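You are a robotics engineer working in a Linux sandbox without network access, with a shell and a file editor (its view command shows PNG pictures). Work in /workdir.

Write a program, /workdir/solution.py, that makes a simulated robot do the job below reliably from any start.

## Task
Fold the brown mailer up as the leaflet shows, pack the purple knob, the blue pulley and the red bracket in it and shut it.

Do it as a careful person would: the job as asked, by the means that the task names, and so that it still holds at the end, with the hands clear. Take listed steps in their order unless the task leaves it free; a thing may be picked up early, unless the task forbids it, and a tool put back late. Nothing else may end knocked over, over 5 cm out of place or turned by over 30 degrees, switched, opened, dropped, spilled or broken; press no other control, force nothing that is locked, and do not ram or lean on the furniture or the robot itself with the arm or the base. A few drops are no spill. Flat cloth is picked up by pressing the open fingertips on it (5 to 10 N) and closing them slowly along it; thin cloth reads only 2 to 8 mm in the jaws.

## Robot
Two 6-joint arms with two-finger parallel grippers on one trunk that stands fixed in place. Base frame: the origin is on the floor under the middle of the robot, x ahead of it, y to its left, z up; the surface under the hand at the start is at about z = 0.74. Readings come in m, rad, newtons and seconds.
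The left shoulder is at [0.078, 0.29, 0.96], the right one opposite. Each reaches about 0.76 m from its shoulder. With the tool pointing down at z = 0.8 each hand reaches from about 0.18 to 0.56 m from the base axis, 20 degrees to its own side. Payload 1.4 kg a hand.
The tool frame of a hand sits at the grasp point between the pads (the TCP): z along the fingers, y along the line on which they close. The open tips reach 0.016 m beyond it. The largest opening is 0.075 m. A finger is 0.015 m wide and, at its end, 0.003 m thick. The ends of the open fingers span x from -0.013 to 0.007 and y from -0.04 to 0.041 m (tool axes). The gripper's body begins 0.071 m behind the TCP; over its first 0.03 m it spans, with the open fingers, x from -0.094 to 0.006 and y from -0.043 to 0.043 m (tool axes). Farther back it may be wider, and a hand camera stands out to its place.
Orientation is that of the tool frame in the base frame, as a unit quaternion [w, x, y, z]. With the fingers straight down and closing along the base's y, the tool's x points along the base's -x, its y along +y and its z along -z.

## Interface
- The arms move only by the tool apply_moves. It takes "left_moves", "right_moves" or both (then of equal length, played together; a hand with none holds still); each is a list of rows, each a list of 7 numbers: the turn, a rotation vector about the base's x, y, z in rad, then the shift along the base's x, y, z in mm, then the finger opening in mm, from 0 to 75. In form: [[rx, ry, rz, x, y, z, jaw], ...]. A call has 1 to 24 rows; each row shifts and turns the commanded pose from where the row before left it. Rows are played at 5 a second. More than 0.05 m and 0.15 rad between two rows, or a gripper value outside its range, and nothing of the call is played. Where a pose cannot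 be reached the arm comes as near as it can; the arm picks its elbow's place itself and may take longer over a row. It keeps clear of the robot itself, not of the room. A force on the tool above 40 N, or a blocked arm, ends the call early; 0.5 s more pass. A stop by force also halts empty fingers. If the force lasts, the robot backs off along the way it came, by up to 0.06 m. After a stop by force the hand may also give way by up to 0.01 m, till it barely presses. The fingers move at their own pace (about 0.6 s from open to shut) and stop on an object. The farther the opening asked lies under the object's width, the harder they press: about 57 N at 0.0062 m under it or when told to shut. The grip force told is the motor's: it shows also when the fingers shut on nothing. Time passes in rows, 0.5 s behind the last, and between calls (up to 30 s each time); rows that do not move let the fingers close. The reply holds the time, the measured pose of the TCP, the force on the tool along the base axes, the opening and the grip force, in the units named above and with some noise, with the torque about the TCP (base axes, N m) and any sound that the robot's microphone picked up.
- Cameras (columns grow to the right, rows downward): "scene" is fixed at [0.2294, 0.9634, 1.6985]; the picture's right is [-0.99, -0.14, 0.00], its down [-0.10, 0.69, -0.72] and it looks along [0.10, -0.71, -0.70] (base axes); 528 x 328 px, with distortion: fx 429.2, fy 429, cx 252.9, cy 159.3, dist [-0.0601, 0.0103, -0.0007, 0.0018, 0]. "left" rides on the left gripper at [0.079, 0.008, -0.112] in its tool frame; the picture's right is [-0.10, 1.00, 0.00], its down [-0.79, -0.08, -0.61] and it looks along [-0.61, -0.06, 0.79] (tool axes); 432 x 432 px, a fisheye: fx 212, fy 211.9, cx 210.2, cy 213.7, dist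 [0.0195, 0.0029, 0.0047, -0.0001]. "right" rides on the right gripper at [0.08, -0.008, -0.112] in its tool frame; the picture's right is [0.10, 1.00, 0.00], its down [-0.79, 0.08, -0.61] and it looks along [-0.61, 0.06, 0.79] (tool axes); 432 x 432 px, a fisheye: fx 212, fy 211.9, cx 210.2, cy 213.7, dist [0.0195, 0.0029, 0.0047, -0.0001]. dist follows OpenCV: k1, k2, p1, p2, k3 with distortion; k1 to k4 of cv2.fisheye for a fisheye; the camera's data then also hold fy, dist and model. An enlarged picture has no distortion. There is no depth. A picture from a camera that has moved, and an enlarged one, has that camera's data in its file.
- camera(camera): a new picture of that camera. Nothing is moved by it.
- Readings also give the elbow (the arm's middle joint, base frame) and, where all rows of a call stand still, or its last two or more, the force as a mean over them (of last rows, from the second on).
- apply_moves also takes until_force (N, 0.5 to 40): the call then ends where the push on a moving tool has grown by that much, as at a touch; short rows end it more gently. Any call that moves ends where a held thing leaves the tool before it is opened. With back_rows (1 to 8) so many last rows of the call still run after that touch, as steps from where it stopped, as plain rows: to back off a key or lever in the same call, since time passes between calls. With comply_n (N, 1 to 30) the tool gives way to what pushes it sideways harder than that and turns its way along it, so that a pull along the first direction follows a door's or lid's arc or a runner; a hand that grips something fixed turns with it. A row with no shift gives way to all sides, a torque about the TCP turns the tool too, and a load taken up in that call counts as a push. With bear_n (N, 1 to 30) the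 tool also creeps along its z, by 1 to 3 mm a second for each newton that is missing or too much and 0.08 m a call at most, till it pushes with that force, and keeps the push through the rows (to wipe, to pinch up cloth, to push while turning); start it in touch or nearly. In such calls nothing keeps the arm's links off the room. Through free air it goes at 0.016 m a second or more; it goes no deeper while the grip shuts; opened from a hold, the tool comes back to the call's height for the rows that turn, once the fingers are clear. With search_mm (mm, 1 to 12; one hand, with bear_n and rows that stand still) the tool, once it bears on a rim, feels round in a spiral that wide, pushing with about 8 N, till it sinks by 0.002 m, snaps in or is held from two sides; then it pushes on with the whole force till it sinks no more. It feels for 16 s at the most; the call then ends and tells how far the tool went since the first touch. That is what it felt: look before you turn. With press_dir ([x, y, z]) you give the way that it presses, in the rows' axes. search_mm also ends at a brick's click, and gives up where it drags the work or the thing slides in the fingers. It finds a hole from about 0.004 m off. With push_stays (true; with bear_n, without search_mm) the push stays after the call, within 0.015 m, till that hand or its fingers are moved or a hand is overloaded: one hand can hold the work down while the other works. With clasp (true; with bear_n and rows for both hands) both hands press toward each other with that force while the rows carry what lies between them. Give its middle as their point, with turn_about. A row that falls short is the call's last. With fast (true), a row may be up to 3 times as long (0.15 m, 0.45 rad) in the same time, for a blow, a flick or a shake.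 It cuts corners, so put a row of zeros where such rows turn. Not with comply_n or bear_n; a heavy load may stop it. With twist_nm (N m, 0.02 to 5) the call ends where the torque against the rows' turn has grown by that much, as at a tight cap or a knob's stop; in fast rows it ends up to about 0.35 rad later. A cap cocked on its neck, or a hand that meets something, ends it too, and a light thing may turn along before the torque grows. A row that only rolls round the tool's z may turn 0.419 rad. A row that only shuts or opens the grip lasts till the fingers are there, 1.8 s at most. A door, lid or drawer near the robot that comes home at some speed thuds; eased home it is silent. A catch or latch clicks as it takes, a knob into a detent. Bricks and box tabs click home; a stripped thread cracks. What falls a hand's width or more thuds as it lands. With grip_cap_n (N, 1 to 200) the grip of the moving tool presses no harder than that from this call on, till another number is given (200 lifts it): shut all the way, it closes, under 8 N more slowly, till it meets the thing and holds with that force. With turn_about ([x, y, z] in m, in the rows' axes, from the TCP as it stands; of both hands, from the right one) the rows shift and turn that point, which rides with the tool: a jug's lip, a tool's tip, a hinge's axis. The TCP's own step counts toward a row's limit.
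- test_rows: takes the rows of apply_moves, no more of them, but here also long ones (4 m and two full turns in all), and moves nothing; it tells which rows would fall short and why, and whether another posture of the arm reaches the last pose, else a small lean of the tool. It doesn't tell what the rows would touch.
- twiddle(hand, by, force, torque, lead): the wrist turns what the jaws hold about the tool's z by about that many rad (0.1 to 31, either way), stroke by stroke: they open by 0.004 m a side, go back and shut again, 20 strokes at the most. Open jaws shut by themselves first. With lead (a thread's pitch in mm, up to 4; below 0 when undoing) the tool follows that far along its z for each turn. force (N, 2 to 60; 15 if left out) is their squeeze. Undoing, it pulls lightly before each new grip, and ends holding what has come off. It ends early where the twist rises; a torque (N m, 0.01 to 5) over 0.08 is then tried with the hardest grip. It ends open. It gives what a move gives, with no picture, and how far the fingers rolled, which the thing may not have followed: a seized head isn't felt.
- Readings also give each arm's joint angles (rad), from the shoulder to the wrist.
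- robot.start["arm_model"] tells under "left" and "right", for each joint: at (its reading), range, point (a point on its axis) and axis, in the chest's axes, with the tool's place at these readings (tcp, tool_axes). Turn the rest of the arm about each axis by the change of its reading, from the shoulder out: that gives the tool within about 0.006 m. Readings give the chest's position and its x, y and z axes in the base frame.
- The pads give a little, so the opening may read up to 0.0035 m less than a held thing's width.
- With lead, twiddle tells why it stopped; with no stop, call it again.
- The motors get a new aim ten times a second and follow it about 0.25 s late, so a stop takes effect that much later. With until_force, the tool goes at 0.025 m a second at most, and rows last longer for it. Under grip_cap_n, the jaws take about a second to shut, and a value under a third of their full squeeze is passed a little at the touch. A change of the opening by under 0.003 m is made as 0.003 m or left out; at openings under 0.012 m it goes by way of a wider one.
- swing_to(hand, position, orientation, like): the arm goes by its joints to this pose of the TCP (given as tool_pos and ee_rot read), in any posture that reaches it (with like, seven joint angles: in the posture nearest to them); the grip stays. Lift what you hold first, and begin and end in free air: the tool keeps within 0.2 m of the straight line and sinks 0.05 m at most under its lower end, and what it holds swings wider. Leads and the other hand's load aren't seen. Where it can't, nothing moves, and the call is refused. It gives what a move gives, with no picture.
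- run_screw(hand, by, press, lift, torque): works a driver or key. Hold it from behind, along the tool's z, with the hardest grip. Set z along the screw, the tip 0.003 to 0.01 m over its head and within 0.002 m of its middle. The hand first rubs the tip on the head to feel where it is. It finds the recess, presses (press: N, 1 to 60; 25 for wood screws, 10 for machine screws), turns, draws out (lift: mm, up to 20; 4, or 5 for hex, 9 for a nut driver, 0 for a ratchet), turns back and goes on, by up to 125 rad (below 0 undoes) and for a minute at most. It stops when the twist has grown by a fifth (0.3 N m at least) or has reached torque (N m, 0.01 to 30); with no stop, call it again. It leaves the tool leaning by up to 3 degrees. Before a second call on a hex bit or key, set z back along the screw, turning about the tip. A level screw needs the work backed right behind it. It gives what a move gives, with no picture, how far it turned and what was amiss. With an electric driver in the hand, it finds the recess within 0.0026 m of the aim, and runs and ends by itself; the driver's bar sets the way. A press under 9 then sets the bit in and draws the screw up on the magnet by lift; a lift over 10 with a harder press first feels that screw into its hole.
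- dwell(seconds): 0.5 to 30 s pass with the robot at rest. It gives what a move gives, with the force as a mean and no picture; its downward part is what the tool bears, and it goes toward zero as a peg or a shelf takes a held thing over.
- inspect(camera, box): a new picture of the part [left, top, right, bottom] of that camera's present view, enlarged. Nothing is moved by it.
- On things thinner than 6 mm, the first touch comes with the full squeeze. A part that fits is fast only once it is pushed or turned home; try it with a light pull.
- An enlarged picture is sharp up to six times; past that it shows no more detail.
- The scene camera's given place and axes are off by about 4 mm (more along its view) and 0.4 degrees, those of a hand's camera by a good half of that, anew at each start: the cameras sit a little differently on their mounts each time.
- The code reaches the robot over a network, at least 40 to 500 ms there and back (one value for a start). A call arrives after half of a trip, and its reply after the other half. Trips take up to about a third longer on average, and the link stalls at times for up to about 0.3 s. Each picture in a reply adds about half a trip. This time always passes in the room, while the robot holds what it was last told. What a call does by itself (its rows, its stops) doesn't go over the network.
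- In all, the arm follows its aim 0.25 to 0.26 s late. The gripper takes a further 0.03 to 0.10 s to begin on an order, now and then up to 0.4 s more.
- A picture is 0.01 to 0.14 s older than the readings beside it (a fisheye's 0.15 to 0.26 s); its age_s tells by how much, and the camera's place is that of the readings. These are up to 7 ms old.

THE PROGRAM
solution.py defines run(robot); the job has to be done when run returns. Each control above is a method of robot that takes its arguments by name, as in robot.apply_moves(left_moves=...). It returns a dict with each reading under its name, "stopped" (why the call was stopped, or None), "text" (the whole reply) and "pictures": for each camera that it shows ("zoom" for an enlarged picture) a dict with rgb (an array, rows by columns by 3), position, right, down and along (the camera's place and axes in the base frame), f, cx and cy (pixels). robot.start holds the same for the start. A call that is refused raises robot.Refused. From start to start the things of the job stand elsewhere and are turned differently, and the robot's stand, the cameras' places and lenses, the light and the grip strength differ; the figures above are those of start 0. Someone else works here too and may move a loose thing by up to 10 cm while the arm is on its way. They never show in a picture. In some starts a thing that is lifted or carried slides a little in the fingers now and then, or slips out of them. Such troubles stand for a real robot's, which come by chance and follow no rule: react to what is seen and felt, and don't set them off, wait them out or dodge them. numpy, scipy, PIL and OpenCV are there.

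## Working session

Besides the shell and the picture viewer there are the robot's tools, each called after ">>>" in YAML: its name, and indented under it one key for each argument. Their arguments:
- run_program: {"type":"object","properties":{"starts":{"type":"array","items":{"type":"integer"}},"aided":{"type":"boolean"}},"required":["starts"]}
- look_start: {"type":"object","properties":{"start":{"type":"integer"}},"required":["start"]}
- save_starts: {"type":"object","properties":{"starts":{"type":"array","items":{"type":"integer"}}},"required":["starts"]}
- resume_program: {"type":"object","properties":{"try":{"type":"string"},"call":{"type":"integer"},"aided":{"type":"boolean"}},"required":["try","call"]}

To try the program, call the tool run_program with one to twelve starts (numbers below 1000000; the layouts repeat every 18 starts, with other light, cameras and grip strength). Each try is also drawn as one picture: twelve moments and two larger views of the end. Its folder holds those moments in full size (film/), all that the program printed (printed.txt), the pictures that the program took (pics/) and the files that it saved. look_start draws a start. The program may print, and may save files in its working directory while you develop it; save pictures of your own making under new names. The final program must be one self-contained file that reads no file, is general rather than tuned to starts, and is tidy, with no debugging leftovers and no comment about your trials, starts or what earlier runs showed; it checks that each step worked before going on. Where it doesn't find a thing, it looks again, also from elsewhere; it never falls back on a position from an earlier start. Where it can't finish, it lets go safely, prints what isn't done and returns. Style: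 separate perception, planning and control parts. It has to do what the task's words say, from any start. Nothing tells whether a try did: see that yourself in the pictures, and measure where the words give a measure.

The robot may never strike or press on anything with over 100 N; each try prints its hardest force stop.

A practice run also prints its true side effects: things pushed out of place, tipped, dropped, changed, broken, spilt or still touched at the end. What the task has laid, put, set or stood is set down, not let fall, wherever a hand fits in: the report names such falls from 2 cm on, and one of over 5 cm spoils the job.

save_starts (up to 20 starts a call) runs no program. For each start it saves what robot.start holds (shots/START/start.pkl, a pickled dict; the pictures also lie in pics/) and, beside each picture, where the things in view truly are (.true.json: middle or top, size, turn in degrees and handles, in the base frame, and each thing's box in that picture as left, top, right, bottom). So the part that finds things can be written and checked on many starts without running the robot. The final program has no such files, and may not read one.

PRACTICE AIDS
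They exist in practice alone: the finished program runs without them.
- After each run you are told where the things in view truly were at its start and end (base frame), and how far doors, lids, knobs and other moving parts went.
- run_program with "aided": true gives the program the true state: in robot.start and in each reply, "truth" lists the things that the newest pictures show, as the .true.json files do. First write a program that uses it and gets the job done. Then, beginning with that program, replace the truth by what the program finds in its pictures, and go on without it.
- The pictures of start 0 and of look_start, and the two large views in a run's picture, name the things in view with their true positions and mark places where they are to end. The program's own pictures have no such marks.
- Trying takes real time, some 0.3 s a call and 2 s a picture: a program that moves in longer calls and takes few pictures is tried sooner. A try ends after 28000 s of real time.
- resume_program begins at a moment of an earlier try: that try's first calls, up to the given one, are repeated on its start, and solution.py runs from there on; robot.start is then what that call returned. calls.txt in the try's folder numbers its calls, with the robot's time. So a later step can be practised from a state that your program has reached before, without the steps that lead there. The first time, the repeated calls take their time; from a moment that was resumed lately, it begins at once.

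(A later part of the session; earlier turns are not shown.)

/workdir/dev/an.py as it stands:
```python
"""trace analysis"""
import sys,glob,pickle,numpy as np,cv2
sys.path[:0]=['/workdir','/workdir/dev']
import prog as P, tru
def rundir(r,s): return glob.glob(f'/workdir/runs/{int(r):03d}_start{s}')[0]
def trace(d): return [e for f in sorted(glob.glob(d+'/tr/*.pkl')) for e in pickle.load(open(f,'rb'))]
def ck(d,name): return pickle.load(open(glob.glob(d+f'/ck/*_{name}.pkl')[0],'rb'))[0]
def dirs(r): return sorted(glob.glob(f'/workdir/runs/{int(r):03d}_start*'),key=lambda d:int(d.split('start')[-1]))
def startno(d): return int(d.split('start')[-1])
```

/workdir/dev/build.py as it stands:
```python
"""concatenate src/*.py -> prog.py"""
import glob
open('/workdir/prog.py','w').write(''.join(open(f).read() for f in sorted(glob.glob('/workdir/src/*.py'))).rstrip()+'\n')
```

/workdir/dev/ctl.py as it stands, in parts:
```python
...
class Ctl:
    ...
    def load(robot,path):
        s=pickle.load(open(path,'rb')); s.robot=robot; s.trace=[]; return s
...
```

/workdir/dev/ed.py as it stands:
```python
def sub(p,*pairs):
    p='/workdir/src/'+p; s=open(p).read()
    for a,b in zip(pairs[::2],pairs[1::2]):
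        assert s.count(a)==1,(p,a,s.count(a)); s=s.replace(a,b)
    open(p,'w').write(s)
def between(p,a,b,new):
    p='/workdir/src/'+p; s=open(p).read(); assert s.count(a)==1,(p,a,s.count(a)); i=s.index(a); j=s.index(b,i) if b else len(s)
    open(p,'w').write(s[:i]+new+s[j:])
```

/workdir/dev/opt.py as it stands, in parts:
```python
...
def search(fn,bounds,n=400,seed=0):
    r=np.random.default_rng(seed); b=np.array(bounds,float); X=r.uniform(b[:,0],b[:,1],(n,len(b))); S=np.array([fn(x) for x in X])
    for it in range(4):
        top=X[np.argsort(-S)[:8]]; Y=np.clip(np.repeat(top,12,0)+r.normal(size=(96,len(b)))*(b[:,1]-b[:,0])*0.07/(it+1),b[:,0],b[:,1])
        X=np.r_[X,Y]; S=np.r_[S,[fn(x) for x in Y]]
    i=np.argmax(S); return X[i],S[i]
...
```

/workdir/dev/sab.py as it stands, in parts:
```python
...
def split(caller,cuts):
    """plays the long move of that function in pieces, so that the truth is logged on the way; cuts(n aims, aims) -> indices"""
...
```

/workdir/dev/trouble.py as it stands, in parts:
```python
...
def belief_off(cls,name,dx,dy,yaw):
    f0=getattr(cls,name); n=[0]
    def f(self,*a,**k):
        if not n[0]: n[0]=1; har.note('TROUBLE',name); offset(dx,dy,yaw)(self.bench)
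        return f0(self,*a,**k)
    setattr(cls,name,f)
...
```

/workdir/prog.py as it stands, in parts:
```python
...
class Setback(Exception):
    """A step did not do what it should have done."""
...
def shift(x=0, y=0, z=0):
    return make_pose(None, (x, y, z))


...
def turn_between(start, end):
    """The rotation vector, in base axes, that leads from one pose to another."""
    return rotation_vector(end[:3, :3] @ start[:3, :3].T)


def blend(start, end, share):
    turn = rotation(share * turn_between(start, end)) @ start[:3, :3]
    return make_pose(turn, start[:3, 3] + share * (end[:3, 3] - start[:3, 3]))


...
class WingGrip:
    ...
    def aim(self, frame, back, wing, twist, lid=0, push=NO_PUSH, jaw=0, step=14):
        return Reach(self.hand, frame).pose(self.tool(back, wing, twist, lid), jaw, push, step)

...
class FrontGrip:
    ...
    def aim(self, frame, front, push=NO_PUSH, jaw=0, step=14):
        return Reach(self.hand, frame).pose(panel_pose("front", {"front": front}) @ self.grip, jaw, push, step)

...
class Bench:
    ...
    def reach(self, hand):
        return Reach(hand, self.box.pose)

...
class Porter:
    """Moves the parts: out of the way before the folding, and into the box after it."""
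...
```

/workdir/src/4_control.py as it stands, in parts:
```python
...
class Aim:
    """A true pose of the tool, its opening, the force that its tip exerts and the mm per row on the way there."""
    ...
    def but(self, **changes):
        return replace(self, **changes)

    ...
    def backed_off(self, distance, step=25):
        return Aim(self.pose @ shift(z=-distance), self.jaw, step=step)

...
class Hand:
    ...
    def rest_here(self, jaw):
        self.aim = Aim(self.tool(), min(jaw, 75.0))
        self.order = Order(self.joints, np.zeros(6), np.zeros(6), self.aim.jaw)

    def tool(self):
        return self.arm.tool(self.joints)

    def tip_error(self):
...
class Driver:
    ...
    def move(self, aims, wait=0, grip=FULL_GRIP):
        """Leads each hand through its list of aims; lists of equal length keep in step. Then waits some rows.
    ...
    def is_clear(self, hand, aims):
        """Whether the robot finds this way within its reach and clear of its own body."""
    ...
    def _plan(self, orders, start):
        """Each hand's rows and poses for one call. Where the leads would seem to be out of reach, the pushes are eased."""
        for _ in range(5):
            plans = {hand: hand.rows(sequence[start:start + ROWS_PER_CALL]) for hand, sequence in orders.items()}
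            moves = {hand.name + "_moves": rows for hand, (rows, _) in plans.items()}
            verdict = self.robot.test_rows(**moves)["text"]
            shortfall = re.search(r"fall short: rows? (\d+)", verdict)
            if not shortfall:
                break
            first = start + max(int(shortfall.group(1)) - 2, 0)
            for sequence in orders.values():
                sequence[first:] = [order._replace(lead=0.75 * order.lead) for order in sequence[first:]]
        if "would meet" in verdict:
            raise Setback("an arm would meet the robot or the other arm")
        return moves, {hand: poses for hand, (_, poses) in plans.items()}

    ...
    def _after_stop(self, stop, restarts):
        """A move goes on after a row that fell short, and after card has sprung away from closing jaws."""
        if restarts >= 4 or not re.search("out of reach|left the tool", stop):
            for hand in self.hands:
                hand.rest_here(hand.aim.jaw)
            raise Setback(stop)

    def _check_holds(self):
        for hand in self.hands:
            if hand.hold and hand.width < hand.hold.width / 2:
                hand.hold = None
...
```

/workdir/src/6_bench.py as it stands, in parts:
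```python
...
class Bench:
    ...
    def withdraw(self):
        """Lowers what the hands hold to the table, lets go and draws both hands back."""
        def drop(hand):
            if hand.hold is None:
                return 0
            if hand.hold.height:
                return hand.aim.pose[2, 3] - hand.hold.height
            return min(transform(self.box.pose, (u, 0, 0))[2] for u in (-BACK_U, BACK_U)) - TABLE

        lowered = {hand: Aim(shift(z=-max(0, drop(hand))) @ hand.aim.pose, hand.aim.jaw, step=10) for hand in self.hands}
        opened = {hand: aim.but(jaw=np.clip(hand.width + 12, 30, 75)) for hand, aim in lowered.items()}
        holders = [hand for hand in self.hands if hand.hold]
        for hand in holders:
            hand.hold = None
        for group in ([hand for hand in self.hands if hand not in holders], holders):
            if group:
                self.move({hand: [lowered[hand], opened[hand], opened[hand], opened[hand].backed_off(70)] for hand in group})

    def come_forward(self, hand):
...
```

```bash
cd /workdir && python3 - <<'E'
import sys; sys.path.insert(0,'dev')
from ed import *
sub('4_control.py','''        if "would meet" in verdict:
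            raise Setback("an arm would meet the robot or the other arm")
''','''        if "would meet" in verdict:
            self._give_up("an arm would meet the robot or the other arm")
''','''        if restarts >= 4 or not re.search("out of reach|left the tool", stop):
            for hand in self.hands:
                hand.rest_here(hand.aim.jaw)
            raise Setback(stop)
''','''        if restarts >= 4 or not re.search("out of reach|left the tool", stop):
            self._give_up(stop)

    def _give_up(self, reason):
        for hand in self.hands:
            hand.rest_here(hand.aim.jaw)
        raise Setback(reason)
''')
sub('6_bench.py','''        lowered = {hand: Aim(''','''        def way_out(hand):
            back = hand.aim.backed_off(70)
            return back if self.driver.is_clear(hand, [back]) else back.but(pose=shift(z=70) @ hand.aim.pose)

        lowered = {hand: Aim(''','''                self.move({hand: [lowered[hand], opened[hand], opened[hand], opened[hand].backed_off(70)] for hand in group})
''','''                self.move({hand: [lowered[hand], opened[hand]] for hand in group}, wait=1)
                self.move({hand: [way_out(hand)] for hand in group})
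''')
E
python3 dev/build.py; sed -n 285,300p runs/088_start308/calls.txt | cut -c1-150; cat dev/sab.py | head -30; ls runs/088_start308/ck
```

```text
285 451.4 s test_rows
286 452.8 s apply_moves
287 453.0 s test_rows
288 458.6 s apply_moves
289 458.8 s test_rows
290 460.5 s apply_moves
291 460.7 s test_rows
292 463.0 s apply_moves
293 463.2 s test_rows
294 465.6 s apply_moves
295 465.8 s test_rows
296 466.0 s test_rows
297 466.2 s test_rows
298 466.4 s test_rows
299 466.7 s test_rows
300 466.9 s test_rows
"""one-off faults for trying the recovery paths"""
import os,sys,numpy as np
import prog as P
def miss_tuck():
    way0=P.Lid.way_down; C=P.Lid.CLOSING
    def way(self):
        P.Lid.CLOSING=C if self.closings else tuple((a,min(t,92),l,0,d) for a,t,l,i,d in C)
        return way0(self)
    P.Lid.way_down=way
def weak_wing(which):
    in0=P.Lid.bend_in; bend0=P.Lid.bend; n=[0]
    def bend_in(self,hand,flap,bend,view,enough):
        weak=flap.startswith('wing') and hand is getattr(self,which) and not n[0]
        if weak:
            n[0]=1; dwell=self.bench.driver.dwell; self.bench.driver.dwell=lambda s:None
            P.Lid.bend=lambda s,h,aims,**o:bend0(s,h,aims[:-2] if len(aims)>10 else aims,**o)
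            try: in0(self,hand,flap,bend,view,55)
            finally: P.Lid.bend=bend0; del self.bench.driver.dwell
        else: in0(self,hand,flap,bend,view,enough)
    P.Lid.bend_in=bend_in
def fail_roll(cls):
    roll0=P.SideWall.roll; n=[0]
    def roll(self):
        if isinstance(self,cls) and not n[0]:
            n[0]=1; self.hand.is_off_aim=lambda:True
            try: roll0(self)
            finally: del self.hand.is_off_aim
        else: roll0(self)
    P.SideWall.roll=roll
def split(caller,cuts):
0028_survey.pkl
0084_make_room.pkl
0138_back_wall.pkl
0154_front_wall.pkl
0223_first_side.pkl
0290_f.pkl
```

```bash
cd /workdir && cat > solution.py <<'E'
import sys; sys.path[:0]=['/workdir','/workdir/dev']
def run(robot):
    import har,sab,prog as P,trouble as T
    T.belief_off(P.Job,'pack',-20,90,12); T.belief_off(P.Job,'shut',10,-90,-14)
    har.go(robot,at=(88,308,294))
E
```

```text
(no output)
```

>>> resume_program:
  try: "088_start308"
  call: 294
  aided: true

```text
start 308: the program ran to its end; ended at 837 s after 242 calls; force stops 0; side effects: none; picture: runs/089_start308/film.png
truly, at the start (base frame, m): brown mailer middle [0.334, -0.041, 0.741], turned -107.0 degrees; purple knob middle [0.512, 0.137, 0.75], turned -25.0 degrees; brown mailer inside top [0.337, -0.042, 0.743], turned -107.0 degrees; blue pulley middle [0.494, -0.355, 0.75], turned 173.0 degrees; red bracket middle [0.346, -0.38, 0.75], turned 149.0 degrees; brown mailer front wall middle [0.248, -0.014, 0.741], turned to 0.0 degrees (shut 90.0, open 0.0); brown mailer left front ear middle [0.285, 0.103, 0.741], turned to -0.0 degrees (shut 90.0, open 0.0); brown mailer left outer wall middle [0.372, 0.081, 0.741], turned to 0.0 degrees (shut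 90.0, open 0.0); brown mailer left wall top middle [0.381, 0.112, 0.741], turned to 0.0 degrees (shut 90.0, open 0.0); brown mailer right front ear middle [0.212, -0.131, 0.741], turned to -0.0 degrees (shut 90.0, open 0.0); brown mailer back wall middle [0.42, -0.068, 0.741], turned to -0.0 degrees (shut 90.0, open 0.0); brown mailer left inner wall middle [0.391, 0.142, 0.741], turned to 0.0 degrees (shut 90.0, open 0.0); brown mailer right outer wall middle [0.296, -0.162, 0.741], turned to 0.0 degrees (shut 90.0, open 0.0); brown mailer left back ear middle [0.455, 0.049, 0.741], turned to 0.0 degrees (shut 90.0, open 0.0); brown mailer right inner wall middle [0.276, -0.224, 0.741], turned to 0.0 degrees (shut 90.0, open 0.0); brown mailer right wall top middle [0.286, -0.193, 0.741], turned to 0.0 degrees (shut 90.0, open 0.0)
truly, at the end (base frame, m): brown mailer left wall top middle [0.356, 0.036, 0.8], turned to 80.6 degrees (shut 90.0, open 0.0); brown mailer right wall top middle [0.369, -0.154, 0.8], turned to 86.6 degrees (shut 90.0, open 0.0); brown mailer left lid wing middle [0.357, 0.028, 0.776], turned to 90.8 degrees (shut 90.0, open 0.0); brown mailer left inner wall middle [0.357, 0.033, 0.772], turned to 98.6 degrees (shut 90.0, open 0.0); brown mailer left outer wall middle [0.356, 0.04, 0.771], turned to 89.6 degrees (shut 90.0, open 0.0); brown mailer right lid wing middle [0.368, -0.144, 0.776], turned to 94.2 degrees (shut 90.0, open 0.0); brown mailer right outer wall middle [0.369, -0.157, 0.771], turned to 89.5 degrees (shut 90.0, open 0.0); brown mailer right inner wall middle [0.369, -0.15, 0.771], turned to 92.7 degrees (shut 90.0, open 0.0); brown mailer lid middle [0.363, -0.058, 0.797], turned to 91.2 degrees (shut 90.0, open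 0.0); brown mailer front wall middle [0.301, -0.063, 0.77], turned to 89.4 degrees (shut 90.0, open 0.0); brown mailer back wall middle [0.424, -0.055, 0.771], turned to 90.9 degrees (shut 90.0, open 0.0); red hex driver middle [0.535, 0.284, 0.818], turned -90.0 degrees; crank middle [0.406, -0.46, 0.766], turned 90.0 degrees; spool pinion middle [0.476, -0.446, 0.774], turned -90.0 degrees; tool stand middle [0.503, 0.33, 0.763], turned -90.0 degrees; crank gear middle [0.476, -0.516, 0.783], turned -90.0 degrees
truly, parts that move: brown mailer front wall turns from 90 (shut) to 0 (open) degrees: 0 at the start, 0 to 89.6 on the way, 89.4 at the end; brown mailer left front ear turns from 90 (shut) to 0 (open) degrees: -0 at the start, -0.5 to 162.9 on the way, 89.5 at the end; brown mailer left outer wall turns from 90 (shut) to 0 (open) degrees: 0 at the start, 0 to 90.5 on the way, 89.6 at the end; brown mailer left wall top turns from 90 (shut) to 0 (open) degrees: 0 at the start, 0 to 99 on the way, 80.6 at the end; brown mailer right front ear turns from 90 (shut) to 0 (open) degrees: -0 at the start, -0 to 170.1 on the way, 89.6 at the end; brown mailer back wall turns from 90 (shut) to 0 (open) degrees: -0 at the start, -0 to 147.8 on the way, 90.9 at the end; brown mailer left inner wall turns from 90 (shut) to 0 (open) degrees: 0 at the start, 0 to 110.6 on the way, 98.6 at the end; brown mailer right outer wall turns from 90 (shut) to 0 (open) degrees: 0 at the start, 0 to 90.4 on the way, 89.5 at the end
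While packing the parts: an arm would meet the robot or the other arm
t 835.8 calls 536 cpu 13
```

View /workdir/runs/089_start308/film.png

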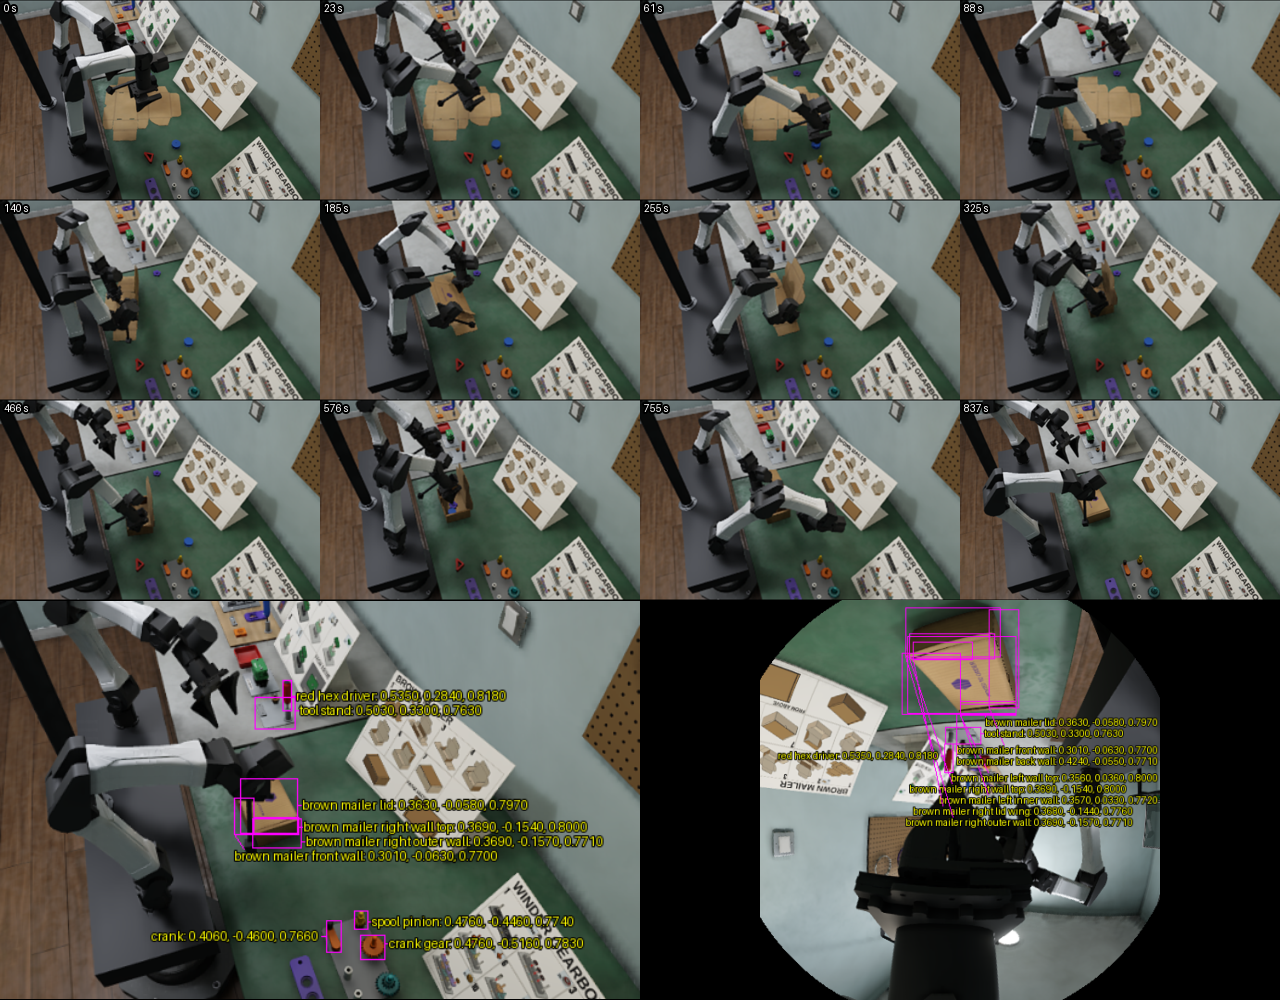

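```bash
cd /workdir && cp dev/validated_086.py solution.py; python3 dev/pt.py 89 308 294 345 | cut -c1-200 | head -50
```

```text
   # 295 test_rows stop None heard None right hand would fall short: row 1 (row 1: the arm would meet the robot's body; short by 0.043 m and 0.14 rad; no clear posture reaches the last pose from here;
   # 296 test_rows stop None heard None right hand would fall short: row 1 (row 1: the arm would meet the robot's body; short by 0.033 m and 0.105 rad; no clear posture reaches the last pose from here
   # 297 test_rows stop None heard None right hand would fall short: row 1 (row 1: the arm would meet the robot's body; short by 0.024 m and 0.087 rad; no clear posture reaches the last pose from here
   # 298 test_rows stop None heard None right hand would fall short: row 1 (row 1: the arm would meet the robot's body; short by 0.018 m and 0.052 rad; no clear posture reaches the last pose from here
   # 299 test_rows stop None heard None right hand would fall short: row 1 (row 1: the arm would meet the robot's body; short by 0.013 m and 0.052 rad; no clear posture reaches the last pose from here
299 466s slide_by_wall:2081 T(368,-148,-10) d[-4,-98,8,5,-1,-10] F89 B89 oR90 tR82 i99 iR98 fe90 feR90 beR90 |L e0,0,0 r0 w0.0 |R e0,0,0 r0 w8.7
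   # 299 SETBACK Setback('an arm would meet the robot or the other arm')
301 469s withdraw:1501 T(368,-148,-10) d[-4,-98,7,5,-1,-10] |L e0,0,0 r0 w30.0
304 471s withdraw:1502 T(368,-148,-10) d[-4,-98,7,5,-1,-10] |L e-1,2,0 r1 w30.0
306 473s withdraw:1501 T(360,-158,-11) d[-12,-108,7,5,-1,-11] |R e-33,-7,-20 r6 w30.3
   # 307 test_rows stop None heard None right hand would fall short: row 1, 2, 3 (row 1: the arm would meet the robot's body; short by 0.027 m and 0.017 rad; another posture of the arm reaches the las
309 475s withdraw:1502 T(358,-156,-11) d[-14,-106,8,5,0,-11] t80 |R e-38,-8,-19 r7 w30.3
311 478s take_stock:1519 T(358,-156,-11) d[-14,-106,7,4,1,-11] |L e-2,2,-6 r1 w30.0 |R e-35,-8,-26 r8 w30.3
314 480s LOOK take_stock:1519 T(358,-156,-11) d[-3,-2,7,4,1,2] o0/90 be0/90 fit 337 0.87
316 485s slide_by_wall:2073 T(358,-157,-11) d[-3,-2,6,3,1,1] |R e0,0,-2 r1 w30.3
317 485s LOOK slide_by_wall:2073 T(358,-157,-11) d[-4,-2,6,3,1,1] o0/90 be0/90 fit 255 0.96
319 492s take_side_wall:2064 T(358,-162,-11) d[-3,-7,7,4,0,1] |R e-3,-2,-1 r1 w8.7
321 493s slide_by_wall:2079 T(359,-159,-11) d[-3,-4,1,0,0,1] |L e-3,1,-4 r1 w30.0 |R e-3,-2,-1 r1 w8.7
323 496s slide_by_wall:2081 T(368,-60,1) d[-4,-10,7,4,1,1] |L e0,3,0 r0 w30.0 |R e-6,-4,-2 r1 w8.7
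324 496s LOOK slide_by_wall:2083 T(368,-60,1) d[-6,-7,7,4,1,1] o0/90 be0/90 fit 199 0.88
326 500s set_straight:2445 T(369,-57,0) d[-5,-4,0,0,0,0] |R e-4,-2,-2 r0 w30.0
328 503s pack:2449 T(369,-57,0) d[-5,-4,0,0,0,0] o90 |L e-1,2,-4 r1 w30.0 |R e0,-1,-3 r1 w30.0
330 503s LOOK pack:2449 T(369,-57,0) d[-4,-1,0,0,0,1] be0/90 fit 466 0.93
332 507s put_in:2208 T(369,-57,0) d[-4,0,0,0,0,1] |L e0,3,-2 r1 w63.6 |R e1,-1,-1 r1 w64.2
335 511s pick:2127 T(369,-57,0) d[-3,0,0,0,0,1] |L e-2,1,-2 r0 w63.6
338 514s grip:2147 T(369,-57,0) d[-3,0,0,0,0,1] |L e-2,2,-1 r0 w63.6
340 517s grip:2148 T(369,-57,0) d[-3,0,0,0,0,1] |L e0,1,0 r0 w44.4
342 518s grip:2152 T(369,-57,0) d[-3,0,0,0,0,1] |L e0,1,-1 r0 w43.8
344 523s put_in:2211 T(369,-57,0) d[-4,0,0,0,0,1] |L e0,3,-3 r0 w43.8
```

```bash
cd /workdir && python3 - <<'E'
import pickle,numpy as np
np.set_printoptions(precision=2,suppress=True,linewidth=200)
for n in list(range(292,312)):
    name,kw,r=pickle.load(open(f'runs/089_start308/rec/{n:04d}.pkl','rb'))
    if name=='apply_moves':
        rows=np.array(kw.get('right_moves',[[0]*7])); print(n,name,len(rows),'sum',rows[:,:6].sum(0),'first',rows[0],'\n     ->',np.array(r['right_tool_pos'])*1000,r['right_wrist_force'],r['stopped'],np.round(r['right_joint angles'],2)); print('    ',[l for l in r['text'].split('\n') if 'reach' in l or 'short' in l or 'meet' in l])
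    elif name=='test_rows': print(n,name,r['text'][:260].replace('\n',' | '))
E
```

```text
292 apply_moves 7 sum [0. 0. 0. 0. 0. 0.] first [0. 0. 0. 0. 0. 0. 0.] 
     -> [ 378.7 -237.8  778.5] [-2.0, -2.4, 11.8] None [ 0.23  0.31  0.    2.4  -0.02  1.7   0.25]
     []
293 test_rows every row is in reach
294 apply_moves 8 sum [ -0.    -0.01  -0.19 -42.1    0.81   1.95] first [ 0.02 -0.09 -0.   21.43  3.94 17.07  0.  ] 
     -> [ 337.6 -235.5  779.4] [2.3, -0.3, 13.1] None [ 0.3   0.2   0.    2.55 -0.03  1.81  0.48]
     ["right hand out of reach, approached as far as the arm can: row 8 (row 8: the arm would meet the robot's body; short by 0.003 m and 0.017 rad)"]
295 test_rows right hand would fall short: row 1 (row 1: the arm would meet the robot's body; short by 0.043 m and 0.14 rad; no clear posture reaches the last pose from here; it does with the tool turned by [-0.14, 0.209, -0.052] rad about the base axes)
296 test_rows right hand would fall short: row 1 (row 1: the arm would meet the robot's body; short by 0.033 m and 0.105 rad; no clear posture reaches the last pose from here; it does with the tool turned by [-0.14, 0.209, -0.07] rad about the base axes)
297 test_rows right hand would fall short: row 1 (row 1: the arm would meet the robot's body; short by 0.024 m and 0.087 rad; no clear posture reaches the last pose from here; it does with the tool turned by [-0.122, 0.209, -0.07] rad about the base axes)
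298 test_rows right hand would fall short: row 1 (row 1: the arm would meet the robot's body; short by 0.018 m and 0.052 rad; no clear posture reaches the last pose from here; it does with the tool turned by [-0.122, 0.209, -0.07] rad about the base axes)
299 test_rows right hand would fall short: row 1 (row 1: the arm would meet the robot's body; short by 0.013 m and 0.052 rad; no clear posture reaches the last pose from here; it does with the tool turned by [-0.244, 0.052, -0.087] rad about the base axes)
300 test_rows every row is in reach
301 apply_moves 4 sum [ 0.  0.  0. -0.  0.  0.] first [ 0.  0.  0. -0.  0.  0.  0.] 
     -> [ 337.7 -235.6  779.4] [1.2, 0.1, 13.3] None [ 0.3   0.21  0.    2.55 -0.03  1.81  0.48]
     []
302 test_rows every row is in reach
303 test_rows every row is in reach
304 apply_moves 3 sum [0. 0. 0. 0. 0. 0.] first [0. 0. 0. 0. 0. 0. 0.] 
     -> [ 337.7 -235.6  779.3] [0.4, -0.5, 14.7] None [ 0.3   0.21  0.    2.55 -0.03  1.81  0.48]
     []
305 test_rows every row is in reach
306 apply_moves 4 sum [0. 0. 0. 0. 0. 0.] first [0. 0. 0. 0. 0. 0. 0.] 
     -> [ 305.1 -243.   760.8] [0.6, -0.1, 0.7] None [0.3  0.24 0.   2.58 0.02 1.8  0.49]
     []
307 test_rows right hand would fall short: row 1, 2, 3 (row 1: the arm would meet the robot's body; short by 0.027 m and 0.017 rad; another posture of the arm reaches the last pose)
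308 test_rows every row is in reach
309 apply_moves 3 sum [ 0.01 -0.02 -0.    4.59  0.89 77.66] first [ 0.01 -0.02 -0.    5.49  1.51 30.   30.  ] 
     -> [ 301.4 -243.7  832.1] [0.1, -2.4, -3.4] None [ 0.3  -0.03  0.    2.48  0.4   1.8   0.49]
     []
310 test_rows every row is in reach
311 apply_moves 14 sum [  0.21  -0.32   1.27 -20.92  42.75 129.69] first [ 0.02 -0.02  0.1  -6.45  1.18  3.78 30.  ] 
     -> [ 284.  -198.6  962.3] [-3.4, 1.3, -2.2] None [ 0.18 -0.46  0.    2.33  0.76  1.03 -0.72]
     []
```

```bash
cd /workdir && cat > /tmp/oor.py <<'E'
import pickle,glob,re,os,numpy as np
from multiprocessing import Pool
def one(d):
    out=[]
    for f in sorted(glob.glob(d+'/rec/*.pkl')):
        if os.path.getsize(f)>100000: continue
        name,kw,r=pickle.load(open(f,'rb'))
        if name=='apply_moves' and not isinstance(r,str):
            L=[l for l in r['text'].split('\n') if 'out of reach' in l]
            if L or r['stopped']: out.append((d[5:],os.path.basename(f)[:4],len(next(v for k,v in kw.items() if k.endswith('_moves'))),r['stopped'],L))
    return out
D=sorted(glob.glob('runs/07[3-9]_*')+glob.glob('runs/08*_*'))
R=Pool(2).map(one,D)
print(sum(bool(glob.glob(d+'/rec/0001.pkl')) for d in D))
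for o in R:
    for x in o: print(x[:3],(x[3] or '')[:110],[l.replace('approached as far as the arm can','')[:170] for l in x[4]])
E
python3 /tmp/oor.py | head -70
```

```text
84
('073_start139456', '0114', 2)  ["left hand out of reach, : row 2 (row 2: the arm would meet the robot's body; short by 0.004 m and 0.017 rad)"]
('073_start898035', '0092', 12) stopped in row 8 (right hand): the force on the tool passed its limit at 40 N (the readings are from after the []
('073_start898035', '0188', 7)  ["right hand out of reach, : row 1 (row 1: the arm would meet the robot's body; short by 0.003 m and 0.035 rad)"]
('076_start357327', '0196', 6) stopped in row 5 (left hand): the held thing left the tool; the commanded pose is now the measured one []
('079_start281749', '0480', 3) stopped in row 3 (right hand): the held thing left the tool; the commanded pose is now the measured one []
('079_start281749', '0484', 2) stopped in row 2 (right hand): the held thing left the tool; the commanded pose is now the measured one []
('081_start189854', '0281', 6) stopped in row 5 (left hand): the held thing left the tool; the commanded pose is now the measured one []
('081_start400620', '0109', 23)  ["right hand out of reach, : row 10 (row 10: the arm can't take that pose from this posture; short by 0.013 m and 0.07 rad)"]
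('081_start986244', '0150', 18) stopped in row 18 (left hand): the force on the tool passed its limit at 40 N (the readings are from after the []
('081_start986244', '0152', 17) stopped in row 6 (left hand): the force on the tool passed its limit at 48 N (the readings are from after the  []
('083_start203', '0473', 22) stopped in row 6 (left hand): the held thing left the tool; the commanded pose is now the measured one []
('083_start203', '0475', 16) stopped in row 10 (left hand): the held thing left the tool; the commanded pose is now the measured one []
('083_start205', '0475', 21) stopped in row 9 (right hand): the held thing left the tool; the commanded pose is now the measured one []
('083_start206', '0299', 8) stopped in row 8 (right hand): the force on the tool passed its limit at 40 N (the readings are from after the []
('083_start206', '0359', 8) stopped in row 8 (right hand): the force on the tool passed its limit at 41 N (the readings are from after the []
('084_start213', '0379', 8) stopped in row 8 (left hand): the force on the tool passed its limit at 40 N (the readings are from after the  []
('084_start281749', '0491', 22) stopped in row 7 (right hand): the held thing left the tool; the commanded pose is now the measured one []
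('084_start438927', '0282', 13) stopped in row 8 (left hand): the arm was blocked; the commanded pose is now the measured one []
('084_start536523', '0140', 13) stopped in row 3 (left hand): the force on the tool passed its limit at 40 N (the readings are from after the  []
('084_start536523', '0574', 22) stopped in row 9 (left hand): the held thing left the tool; the commanded pose is now the measured one []
('084_start536523', '0769', 17) stopped in row 9 (left hand): the held thing left the tool; the commanded pose is now the measured one []
('084_start536523', '0771', 8) stopped in row 6 (right hand): the force on the tool passed its limit at 40 N (the readings are from after the []
('085_start206', '0185', 6) stopped in row 6 (left hand): the force on the tool passed its limit at 40 N (the readings are from after the  []
('088_start304', '0462', 10) stopped in row 10 (right hand): the force on the tool passed its limit at 40 N (the readings are from after th []
('088_start308', '0294', 8)  ["right hand out of reach, : row 8 (row 8: the arm would meet the robot's body; short by 0.003 m and 0.017 rad)"]
('089_start308', '0294', 8)  ["right hand out of reach, : row 8 (row 8: the arm would meet the robot's body; short by 0.003 m and 0.017 rad)"]
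```

```bash
cd /workdir && python3 dev/pt.py 73 139456 110 126 | cut -c1-170; echo; python3 dev/pt.py 73 898035 184 200 | cut -c1-170; echo; python3 dev/pt.py 81 400620 105 122 | cut -c1-170
```

```text
110 133s pry_wing:1629 T(277,174,5) d[-1,3,0,0,0,0] wR36 |R e-1,-2,0 r1 w2.1
114 140s bring_to_place:1644 T(277,174,5) d[0,3,0,0,0,0] |L e-6,2,0 r1 w0.0 |R e-1,-1,0 r1 w2.1
116 145s bring_to_place:1649 T(278,174,5) d[0,3,0,0,0,0] B85 L6 wR15/10 |R e6,-4,-4 r2 w2.1
119 156s bring_to_place:1651 T(278,174,5) d[0,3,0,0,0,0] B52 L3 wR21 |R e-1,-4,-4 r1 w2.1
121 159s bring_to_place:1652 T(277,176,4) d[0,5,1,0,0,-1] |L e5,-4,3 r1 w0.0 |R e-1,-4,-4 r2 w2.1
123 163s bring_to_place:1656 T(394,136,-1) d[-1,11,2,0,-1,-1] |L e3,-2,0 r0 w0.0 |R e-1,0,-2 r1 w2.1
124 163s LOOK bring_to_place:1658 T(394,136,-1) d[-2,3,1,0,0,0] fit 150 1.00
126 168s crease_back:1671 T(394,136,-1) d[-1,2,0,0,0,0] L-0 |L e-2,0,-1 r1 w0.0 |R e-1,0,-3 r1 w2.1

185 248s crease_back:1687 T(384,182,-6) d[0,-3,0,0,0,0] B148/143 L-4/8 be-25/0 beR-25/0 |L e-9,0,0 r2 w0.0 |R e0,-2,-1 r0 w2.1
   # 186 test_rows stop None heard None right hand would fall short: row 1 (row 1: the arm would meet the robot's body; short by 0.005 m and 0.035 rad; no clear posture r
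188 248s crease_back:1687 T(384,182,-6) d[0,-2,0,0,0,0] be-28/0 beR-28/0 |L e-7,1,2 r2 w0.0 |R e3,-2,3 r2 w2.1
190 250s crease_back:1690 T(384,182,-6) d[0,-3,0,0,0,0] wR-22/0 be-33/0 beR-33/0 |R e3,-3,2 r1 w2.1
193 262s crease_back:1692 T(383,182,-6) d[-1,-3,0,0,0,0] B143/136 L-8/-3 wR-1 beR-26 |L e-1,2,0 r0 w0.0 |R e-3,-2,-4 r2 w2.1
195 265s crease_back:1695 T(387,181,-7) d[3,-4,1,0,0,-1] B89 L-1 |L e-2,-1,-4 r0 w0.0 |R e2,-4,-1 r2 w2.1
197 267s crease_back:1697 T(387,181,-7) d[3,-4,1,0,0,-2] |L e-3,1,-1 r0 w0.0 |R e2,-4,-1 r2 w2.1
198 267s LOOK crease_back:1697 T(387,181,-7) d[4,-3,1,0,0,0] be-33/-24 fit 146 0.99
   # 198 STEP folding the back wall True
198 267s folding the back wall T(387,181,-7) d[4,-3,1,0,0,0]
200 271s fold_front:1707 T(409,157,-38) d[26,3,-2,-6,5,-16] B75/70 wR-8/-0 |L e-2,1,-1 r19 w46.2 |R e3,-6,-9 r2 w2.1

106 158s LOOK take_stock:1486 fit 276 0.95
   # 107 test_rows stop None heard None right hand would fall short: row 10 (row 10: the arm can't take that pose from this posture; short by 0.02 m and 0.122 rad; anothe
109 165s pinch_raised_wing:1652 |R e-69,-62,54 r6 w44.2
   # 109 SETBACK Setback('the right hand missed the wing: it closed to 44.2 mm')
   # 110 test_rows stop None heard None right hand would fall short: row 7 (row 7: joint 5 at its end (1 is at the shoulder); short by 0.008 m and 0.0 rad; another postur
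   # 111 test_rows stop None heard None right hand would fall short: row 7 (row 7: joint 5 at its end (1 is at the shoulder); short by 0.018 m and 0.017 rad; another post
   # 112 test_rows stop None heard None right hand would fall short: row 7 (row 7: joint 5 at its end (1 is at the shoulder); short by 0.008 m and 0.0 rad; another postur
   # 113 test_rows stop None heard None right hand would fall short: row 7 (row 7: joint 5 at its end (1 is at the shoulder); short by 0.008 m and 0.017 rad; another post
   # 114 test_rows stop None heard None right hand would fall short: row 7 (row 7: joint 5 at its end (1 is at the shoulder); short by 0.008 m and 0.017 rad; another post
114 165s withdraw:1469 |L e0,2,0 r0 w29.8 |R e-69,-62,54 r6 w44.2
   # 115 test_rows stop None heard None right hand would fall short: row 9 (row 9: joint 5 at its end (1 is at the shoulder); short by 0.017 m and 0.017 rad; another post
   # 116 test_rows stop None heard None right hand would fall short: row 9 (row 9: joint 5 at its end (1 is at the shoulder); short by 0.015 m and 0.017 rad; another post
   # 117 test_rows stop None heard None right hand would fall short: row 9 (row 9: joint 5 at its end (1 is at the shoulder); short by 0.014 m and 0.017 rad; another post
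   # 118 test_rows stop None heard None right hand would fall short: row 9 (row 9: joint 5 at its end (1 is at the shoulder); short by 0.013 m and 0.017 rad; another post
   # 119 test_rows stop None heard None right hand would fall short: row 9 (row 9: joint 5 at its end (1 is at the shoulder); short by 0.012 m and 0.017 rad; another post
119 165s pinch_raised_wing:1652 |R e-69,-62,54 r6 w44.2
   # 119 SETBACK Setback('an arm would meet the robot or the other arm')
   # 120 test_rows stop None heard None right hand would fall short: row 7 (row 7: joint 5 at its end (1 is at the shoulder); short by 0.008 m and 0.0 rad; another postur
   # 121 test_rows stop None heard None right hand would fall short: row 7 (row 7: joint 5 at its end (1 is at the shoulder); short by 0.018 m and 0.017 rad; another post
   # 122 test_rows stop None heard None right hand would fall short: row 7 (row 7: joint 5 at its end (1 is at the shoulder); short by 0.008 m and 0.0 rad; another postur
```

```bash
cd /workdir && python3 dev/pt.py 88 304 445 480 | cut -c1-200; python3 - <<'E'
import pickle,numpy as np
np.set_printoptions(precision=2,suppress=True,linewidth=200)
for n in (458,460,462):
    name,kw,r=pickle.load(open(f'runs/088_start304/rec/{n:04d}.pkl','rb'))
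    print(n,name); print(np.array(kw['right_moves'])); print(r['text'][:900])
E
```

```text
445 740s grip:2133 T(363,43,-1) d[-6,-2,0,0,0,0] F89 B90 o90 oR90 t82 tR80 i97 iR99 fe90 feR90 be90 beR90 |R e-2,-3,-2 r0 w63.7
447 743s grip:2134 T(363,43,-1) d[-6,-2,0,0,0,0] |R e0,-1,-1 r0 w43.9
449 745s grip:2138 T(363,43,-1) d[-6,-2,0,0,0,0] |R e0,-1,-1 r0 w43.2
453 753s put_in:2197 T(363,43,-1) d[-6,-2,0,0,0,0] |R e-1,0,-3 r1 w43.2
455 756s put_in:2198 T(364,43,-1) d[-6,-1,0,0,0,0] |L e-1,-1,-2 r1 w64.1 |R e-1,0,-3 r1 w43.2
456 756s LOOK put_in:2198 T(364,43,-1) d[-7,-2,0,0,0,0] fit 233 0.91
458 761s put_in:2200 T(363,43,-1) d[-7,-3,0,0,0,0] |L e-1,0,-2 r1 w64.1 |R e-1,0,-3 r0 w43.2
460 765s put_in:2201 T(363,43,-1) d[-7,-3,0,0,0,0] |R e-3,-1,-2 r0 w43.2
   # 462 apply_moves stop stopped in row 10 (right hand): the force on the tool passed its limit at 40 N (the readings are from after the stop); the commanded pose is now the measured one heard None 
462 768s set_down:2147 T(366,36,-1) d[-5,-10,0,0,0,0] |R e0,0,0 r0 w43.2
   # 462 SETBACK Setback('stopped in row 10 (right hand): the force on the tool passed its limit at 40 N (the readings are from after the stop); the commanded pose is now the measured one')
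464 772s withdraw:1490 T(366,36,-1) d[-5,-10,0,0,0,0] |L e0,0,1 r1 w74.9
466 774s withdraw:1490 T(364,41,-3) d[-7,-5,0,0,0,-1] |R e-3,-3,-3 r0 w55.4
468 778s take_stock:1507 T(364,41,-3) d[-7,-5,0,0,0,-1] |L e0,1,-3 r1 w74.9 |R e-1,-1,-2 r0 w55.4
472 780s LOOK take_stock:1507 T(364,41,-3) d[-7,-1,0,0,0,0] fit 435 0.84
474 785s pack:2435 T(364,41,-3) d[-7,-1,0,0,0,0] |L e0,0,-2 r0 w74.9 |R e0,1,2 r1 w55.4
476 785s LOOK pack:2435 T(364,41,-3) d[-7,-3,0,0,0,0] fit 432 0.85
478 791s search_part:1613 T(364,41,-3) d[-7,-3,0,0,0,0] |L e0,1,0 r1 w74.9 |R e-1,-1,0 r0 w73.4
458 apply_moves
[[0. 0. 0. 0. 0. 0. 0.]
 [0. 0. 0. 0. 0. 0. 0.]
 [0. 0. 0. 0. 0. 0. 0.]
 [0. 0. 0. 0. 0. 0. 0.]
 [0. 0. 0. 0. 0. 0. 0.]
 [0. 0. 0. 0. 0. 0. 0.]
 [0. 0. 0. 0. 0. 0. 0.]
 [0. 0. 0. 0. 0. 0. 0.]
 [0. 0. 0. 0. 0. 0. 0.]
 [0. 0. 0. 0. 0. 0. 0.]
 [0. 0. 0. 0. 0. 0. 0.]]
t: 760.8
left_tool_pos: [0.3342, 0.2898, 0.8566]
left_ee_rot: [0.222, -0.01, 0.975, 0.014]
left_wrist_force: [-3.0, 0.8, -0.9]
left_moment: [-0.02, 0.03, -0.08]
left_grip_width: 0.0641
left_grip_force: 0.1
left_joint angles: [0.061, -0.098, 0.0, 2.45, 0.342, 1.628, 0.07]
left_elbow: [0.0541, 0.3, 1.223]
right_tool_pos: [0.3201, -0.2021, 0.8586]
right_ee_rot: [0.226, 0.011, 0.974, 0.005]
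right_wrist_force: [-1.2, -2.2, -0.8]
right_moment: [0.07, -0.03, 0.04]
right_grip_width: 0.0432
right_grip_force: 50.0
right_joint angles: [0.401, -0.082, 0.0, 2.426, 0.374, 1.74, 0.387]
right_elbow: [0.0579, -0.301, 1.2229]
left joints allow a turn about the tool's z of: [2.269, -2.094]
right joints allow a turn about the tool's z of: [1.745, -2.618]
chest position: [0.0, 0.0002, 0.9598]
chest axes: [[1.0, 0.0, 0.0], [0.0, 1.0, 0.0], [0.0, 0.0, 1.0]]
460 apply_moves
[[ 0.01 -0.    0.    2.07 19.77 -1.69  0.  ]
 [ 0.01 -0.    0.    2.09 19.44 -1.7   0.  ]
 [ 0.    0.    0.    1.   18.75 -2.01  0.  ]
 [ 0.01  0.    0.    1.78 19.19 -1.77  0.  ]
 [ 0.01  0.    0.    1.79 19.18 -1.75  0.  ]
 [ 0.01 -0.    0.    1.8  19.17 -1.73  0.  ]
 [ 0.01 -0.    0.    1.81 19.16 -1.71  0.  ]
 [ 0.01 -0.    0.    1.81 19.15 -1.69  0.  ]
 [ 0.01 -0.    0.    1.82 19.14 -1.67  0.  ]
 [ 0.01 -0.    0.    1.83 19.13 -1.64  0.  ]
 [ 0.01 -0.    0.    1.83 19.12 -1.62  0.  ]
 [ 0.01 -0.    0.    1.83 19.11 -1.6   0.  ]
 [ 0.01 -0.    0.    1.83 19.1  -1.58  0.  ]
 [ 0.01 -0.    0.    1.83 19.08 -1.56  0.  ]
 [ 0.01 -0.    0.    1.83 19.06 -1.54  0.  ]]
t: 765.1
left_tool_pos: [0.3347, 0.2898, 0.8569]
left_ee_rot: [0.223, -0.01, 0.975, 0.013]
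left_wrist_force: [-2.6, -0.3, -0.8]
left_moment: [-0.02, 0.07, -0.04]
left_grip_width: 0.0641
left_grip_force: 0.1
left_joint angles: [0.059, -0.096, 0.0, 2.45, 0.342, 1.627, 0.07]
left_elbow: [0.0541, 0.3, 1.223]
right_tool_pos: [0.3471, 0.0834, 0.8365]
right_ee_rot: [0.225, 0.017, 0.973, 0.048]
right_wrist_force: [-3.2, -5.2, -0.3]
right_moment: [0.02, -0.03, 0.03]
right_grip_width: 0.0432
right_grip_force: 49.7
right_joint angles: [0.965, 0.679, 0.0, 1.503, 0.616, 1.888, 0.944]
right_elbow: [0.1659, -0.147, 1.1659]
left joints allow a turn about the tool's z of: [2.269, -2.094]
right joints allow a turn about the tool's z of: [1.047, -3.142]
chest position: [0.0, 0.0002, 0.9598]
chest axes: [[1.0, 0.0, 0.0], [0.0, 1.0, 0.0], [0.0, 0.0, 1.0]]
462 apply_moves
[[ -0.01   0.     0.     3.17  -7.73 -20.33   0.  ]
 [  0.     0.     0.     0.97  -0.06 -13.32   0.  ]
 [  0.01   0.01   0.    -0.58   1.15 -13.5    0.  ]
 [ -0.    -0.    -0.     1.36  -0.34 -13.26   0.  ]
 [ -0.    -0.    -0.    -0.44   0.24  -5.46   0.  ]
 [ -0.    -0.    -0.    -0.38   0.18  -5.46   0.  ]
 [ -0.    -0.    -0.    -0.34   0.13  -5.47   0.  ]
 [ -0.    -0.    -0.    -0.3    0.1   -5.47   0.  ]
 [ -0.04   0.04   0.   -10.16 -11.6  -13.57   0.  ]
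 [  0.    -0.    -0.     0.47   0.87   1.48   0.  ]]
t: 768.5
left_tool_pos: [0.3358, 0.2892, 0.8574]
left_ee_rot: [0.225, -0.01, 0.974, 0.012]
left_wrist_force: [0.3, -1.4, 0.8]
left_moment: [-0.01, -0.02, 0.04]
left_grip_width: 0.0641
left_grip_force: 0.1
left_joint angles: [0.061, -0.096, 0.0, 2.45, 0.337, 1.625, 0.068]
left_elbow: [0.0551, 0.3, 1.2231]
right_tool_pos: [0.3532, 0.087, 0.7642]
right_ee_rot: [0.223, 0.013, 0.973, 0.054]
right_wrist_force: [-0.2, 0.3, 0.9]
right_moment: [-0.01, -0.02, 0.01]
right_grip_width: 0.0432
right_grip_force: 49.5
right_joint angles: [0.955, 0.826, 0.0, 1.564, 0.398, 1.873, 0.927]
right_elbow: [0.1839, -0.1248, 1.139]
left joints allow a turn about the tool's z of: [2.269, -2.094]
right joints allow a turn about the tool's z of: [1.047, -3.142]
chest position: [0.0, 0.0002, 0.9598]
chest axes: [[1.0, 0.0, 0.0], [0.0, 1.0, 0.0], [0.0, 0.0, 1.0]]
stops so far: 1, the hardest at 40 N
stopped in row 10 
```

```bash
cd /workdir && python3 - <<'E'
import sys; sys.path.insert(0,'dev')
from ed import *
sub('4_control.py','''        for hand in self.hands:
            if reply["stopped"] or hand.name + " hand out of reach" in stop:
                hand.commanded, hand.astray = hand.read_pose, True
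            elif hand in poses:
                hand.commanded = poses[hand][played - 1]
        return start + played, stop
''','''        for hand in self.hands:
            shortfall = re.search(hand.name + r" hand out of reach.*?short by ([\\d.]+) m and ([\\d.]+) rad", stop)
            if shortfall:
                hand.fall_short(poses[hand][played - 1], 1000 * float(shortfall[1]), float(shortfall[2]))
            elif reply["stopped"] or hand.name + " hand out of reach" in stop:
                hand.commanded, hand.astray = hand.read_pose, True
            elif hand in poses:
                hand.commanded = poses[hand][played - 1]
        return start + played, stop
''','''    def tool(self):
        return self.arm.tool(self.joints)
''','''    def fall_short(self, ordered, distance, angle):
        """The robot's command has stayed this far behind the ordered pose; the rest of the gap to the reading is the lead."""
        gaps = np.linalg.norm([(self.read_pose - ordered)[:3, 3], turn_between(ordered, self.read_pose)], axis=1)
        share = np.max((distance, angle) / np.maximum(gaps, (1, 0.01)))
        self.commanded, self.astray = blend(ordered, self.read_pose, min(share, 1)), True

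    def tool(self):
        return self.arm.tool(self.joints)
''')
E
python3 dev/build.py; cat > solution.py <<'E'
import sys; sys.path[:0]=['/workdir','/workdir/dev']
def run(robot):
    import har,sab,prog as P,trouble as T
    T.belief_off(P.Job,'pack',-20,90,12)
    P.Porter.pack_all=lambda self:None
    har.go(robot,at=(88,308,294),until='f')
E
```

```text
(no output)
```

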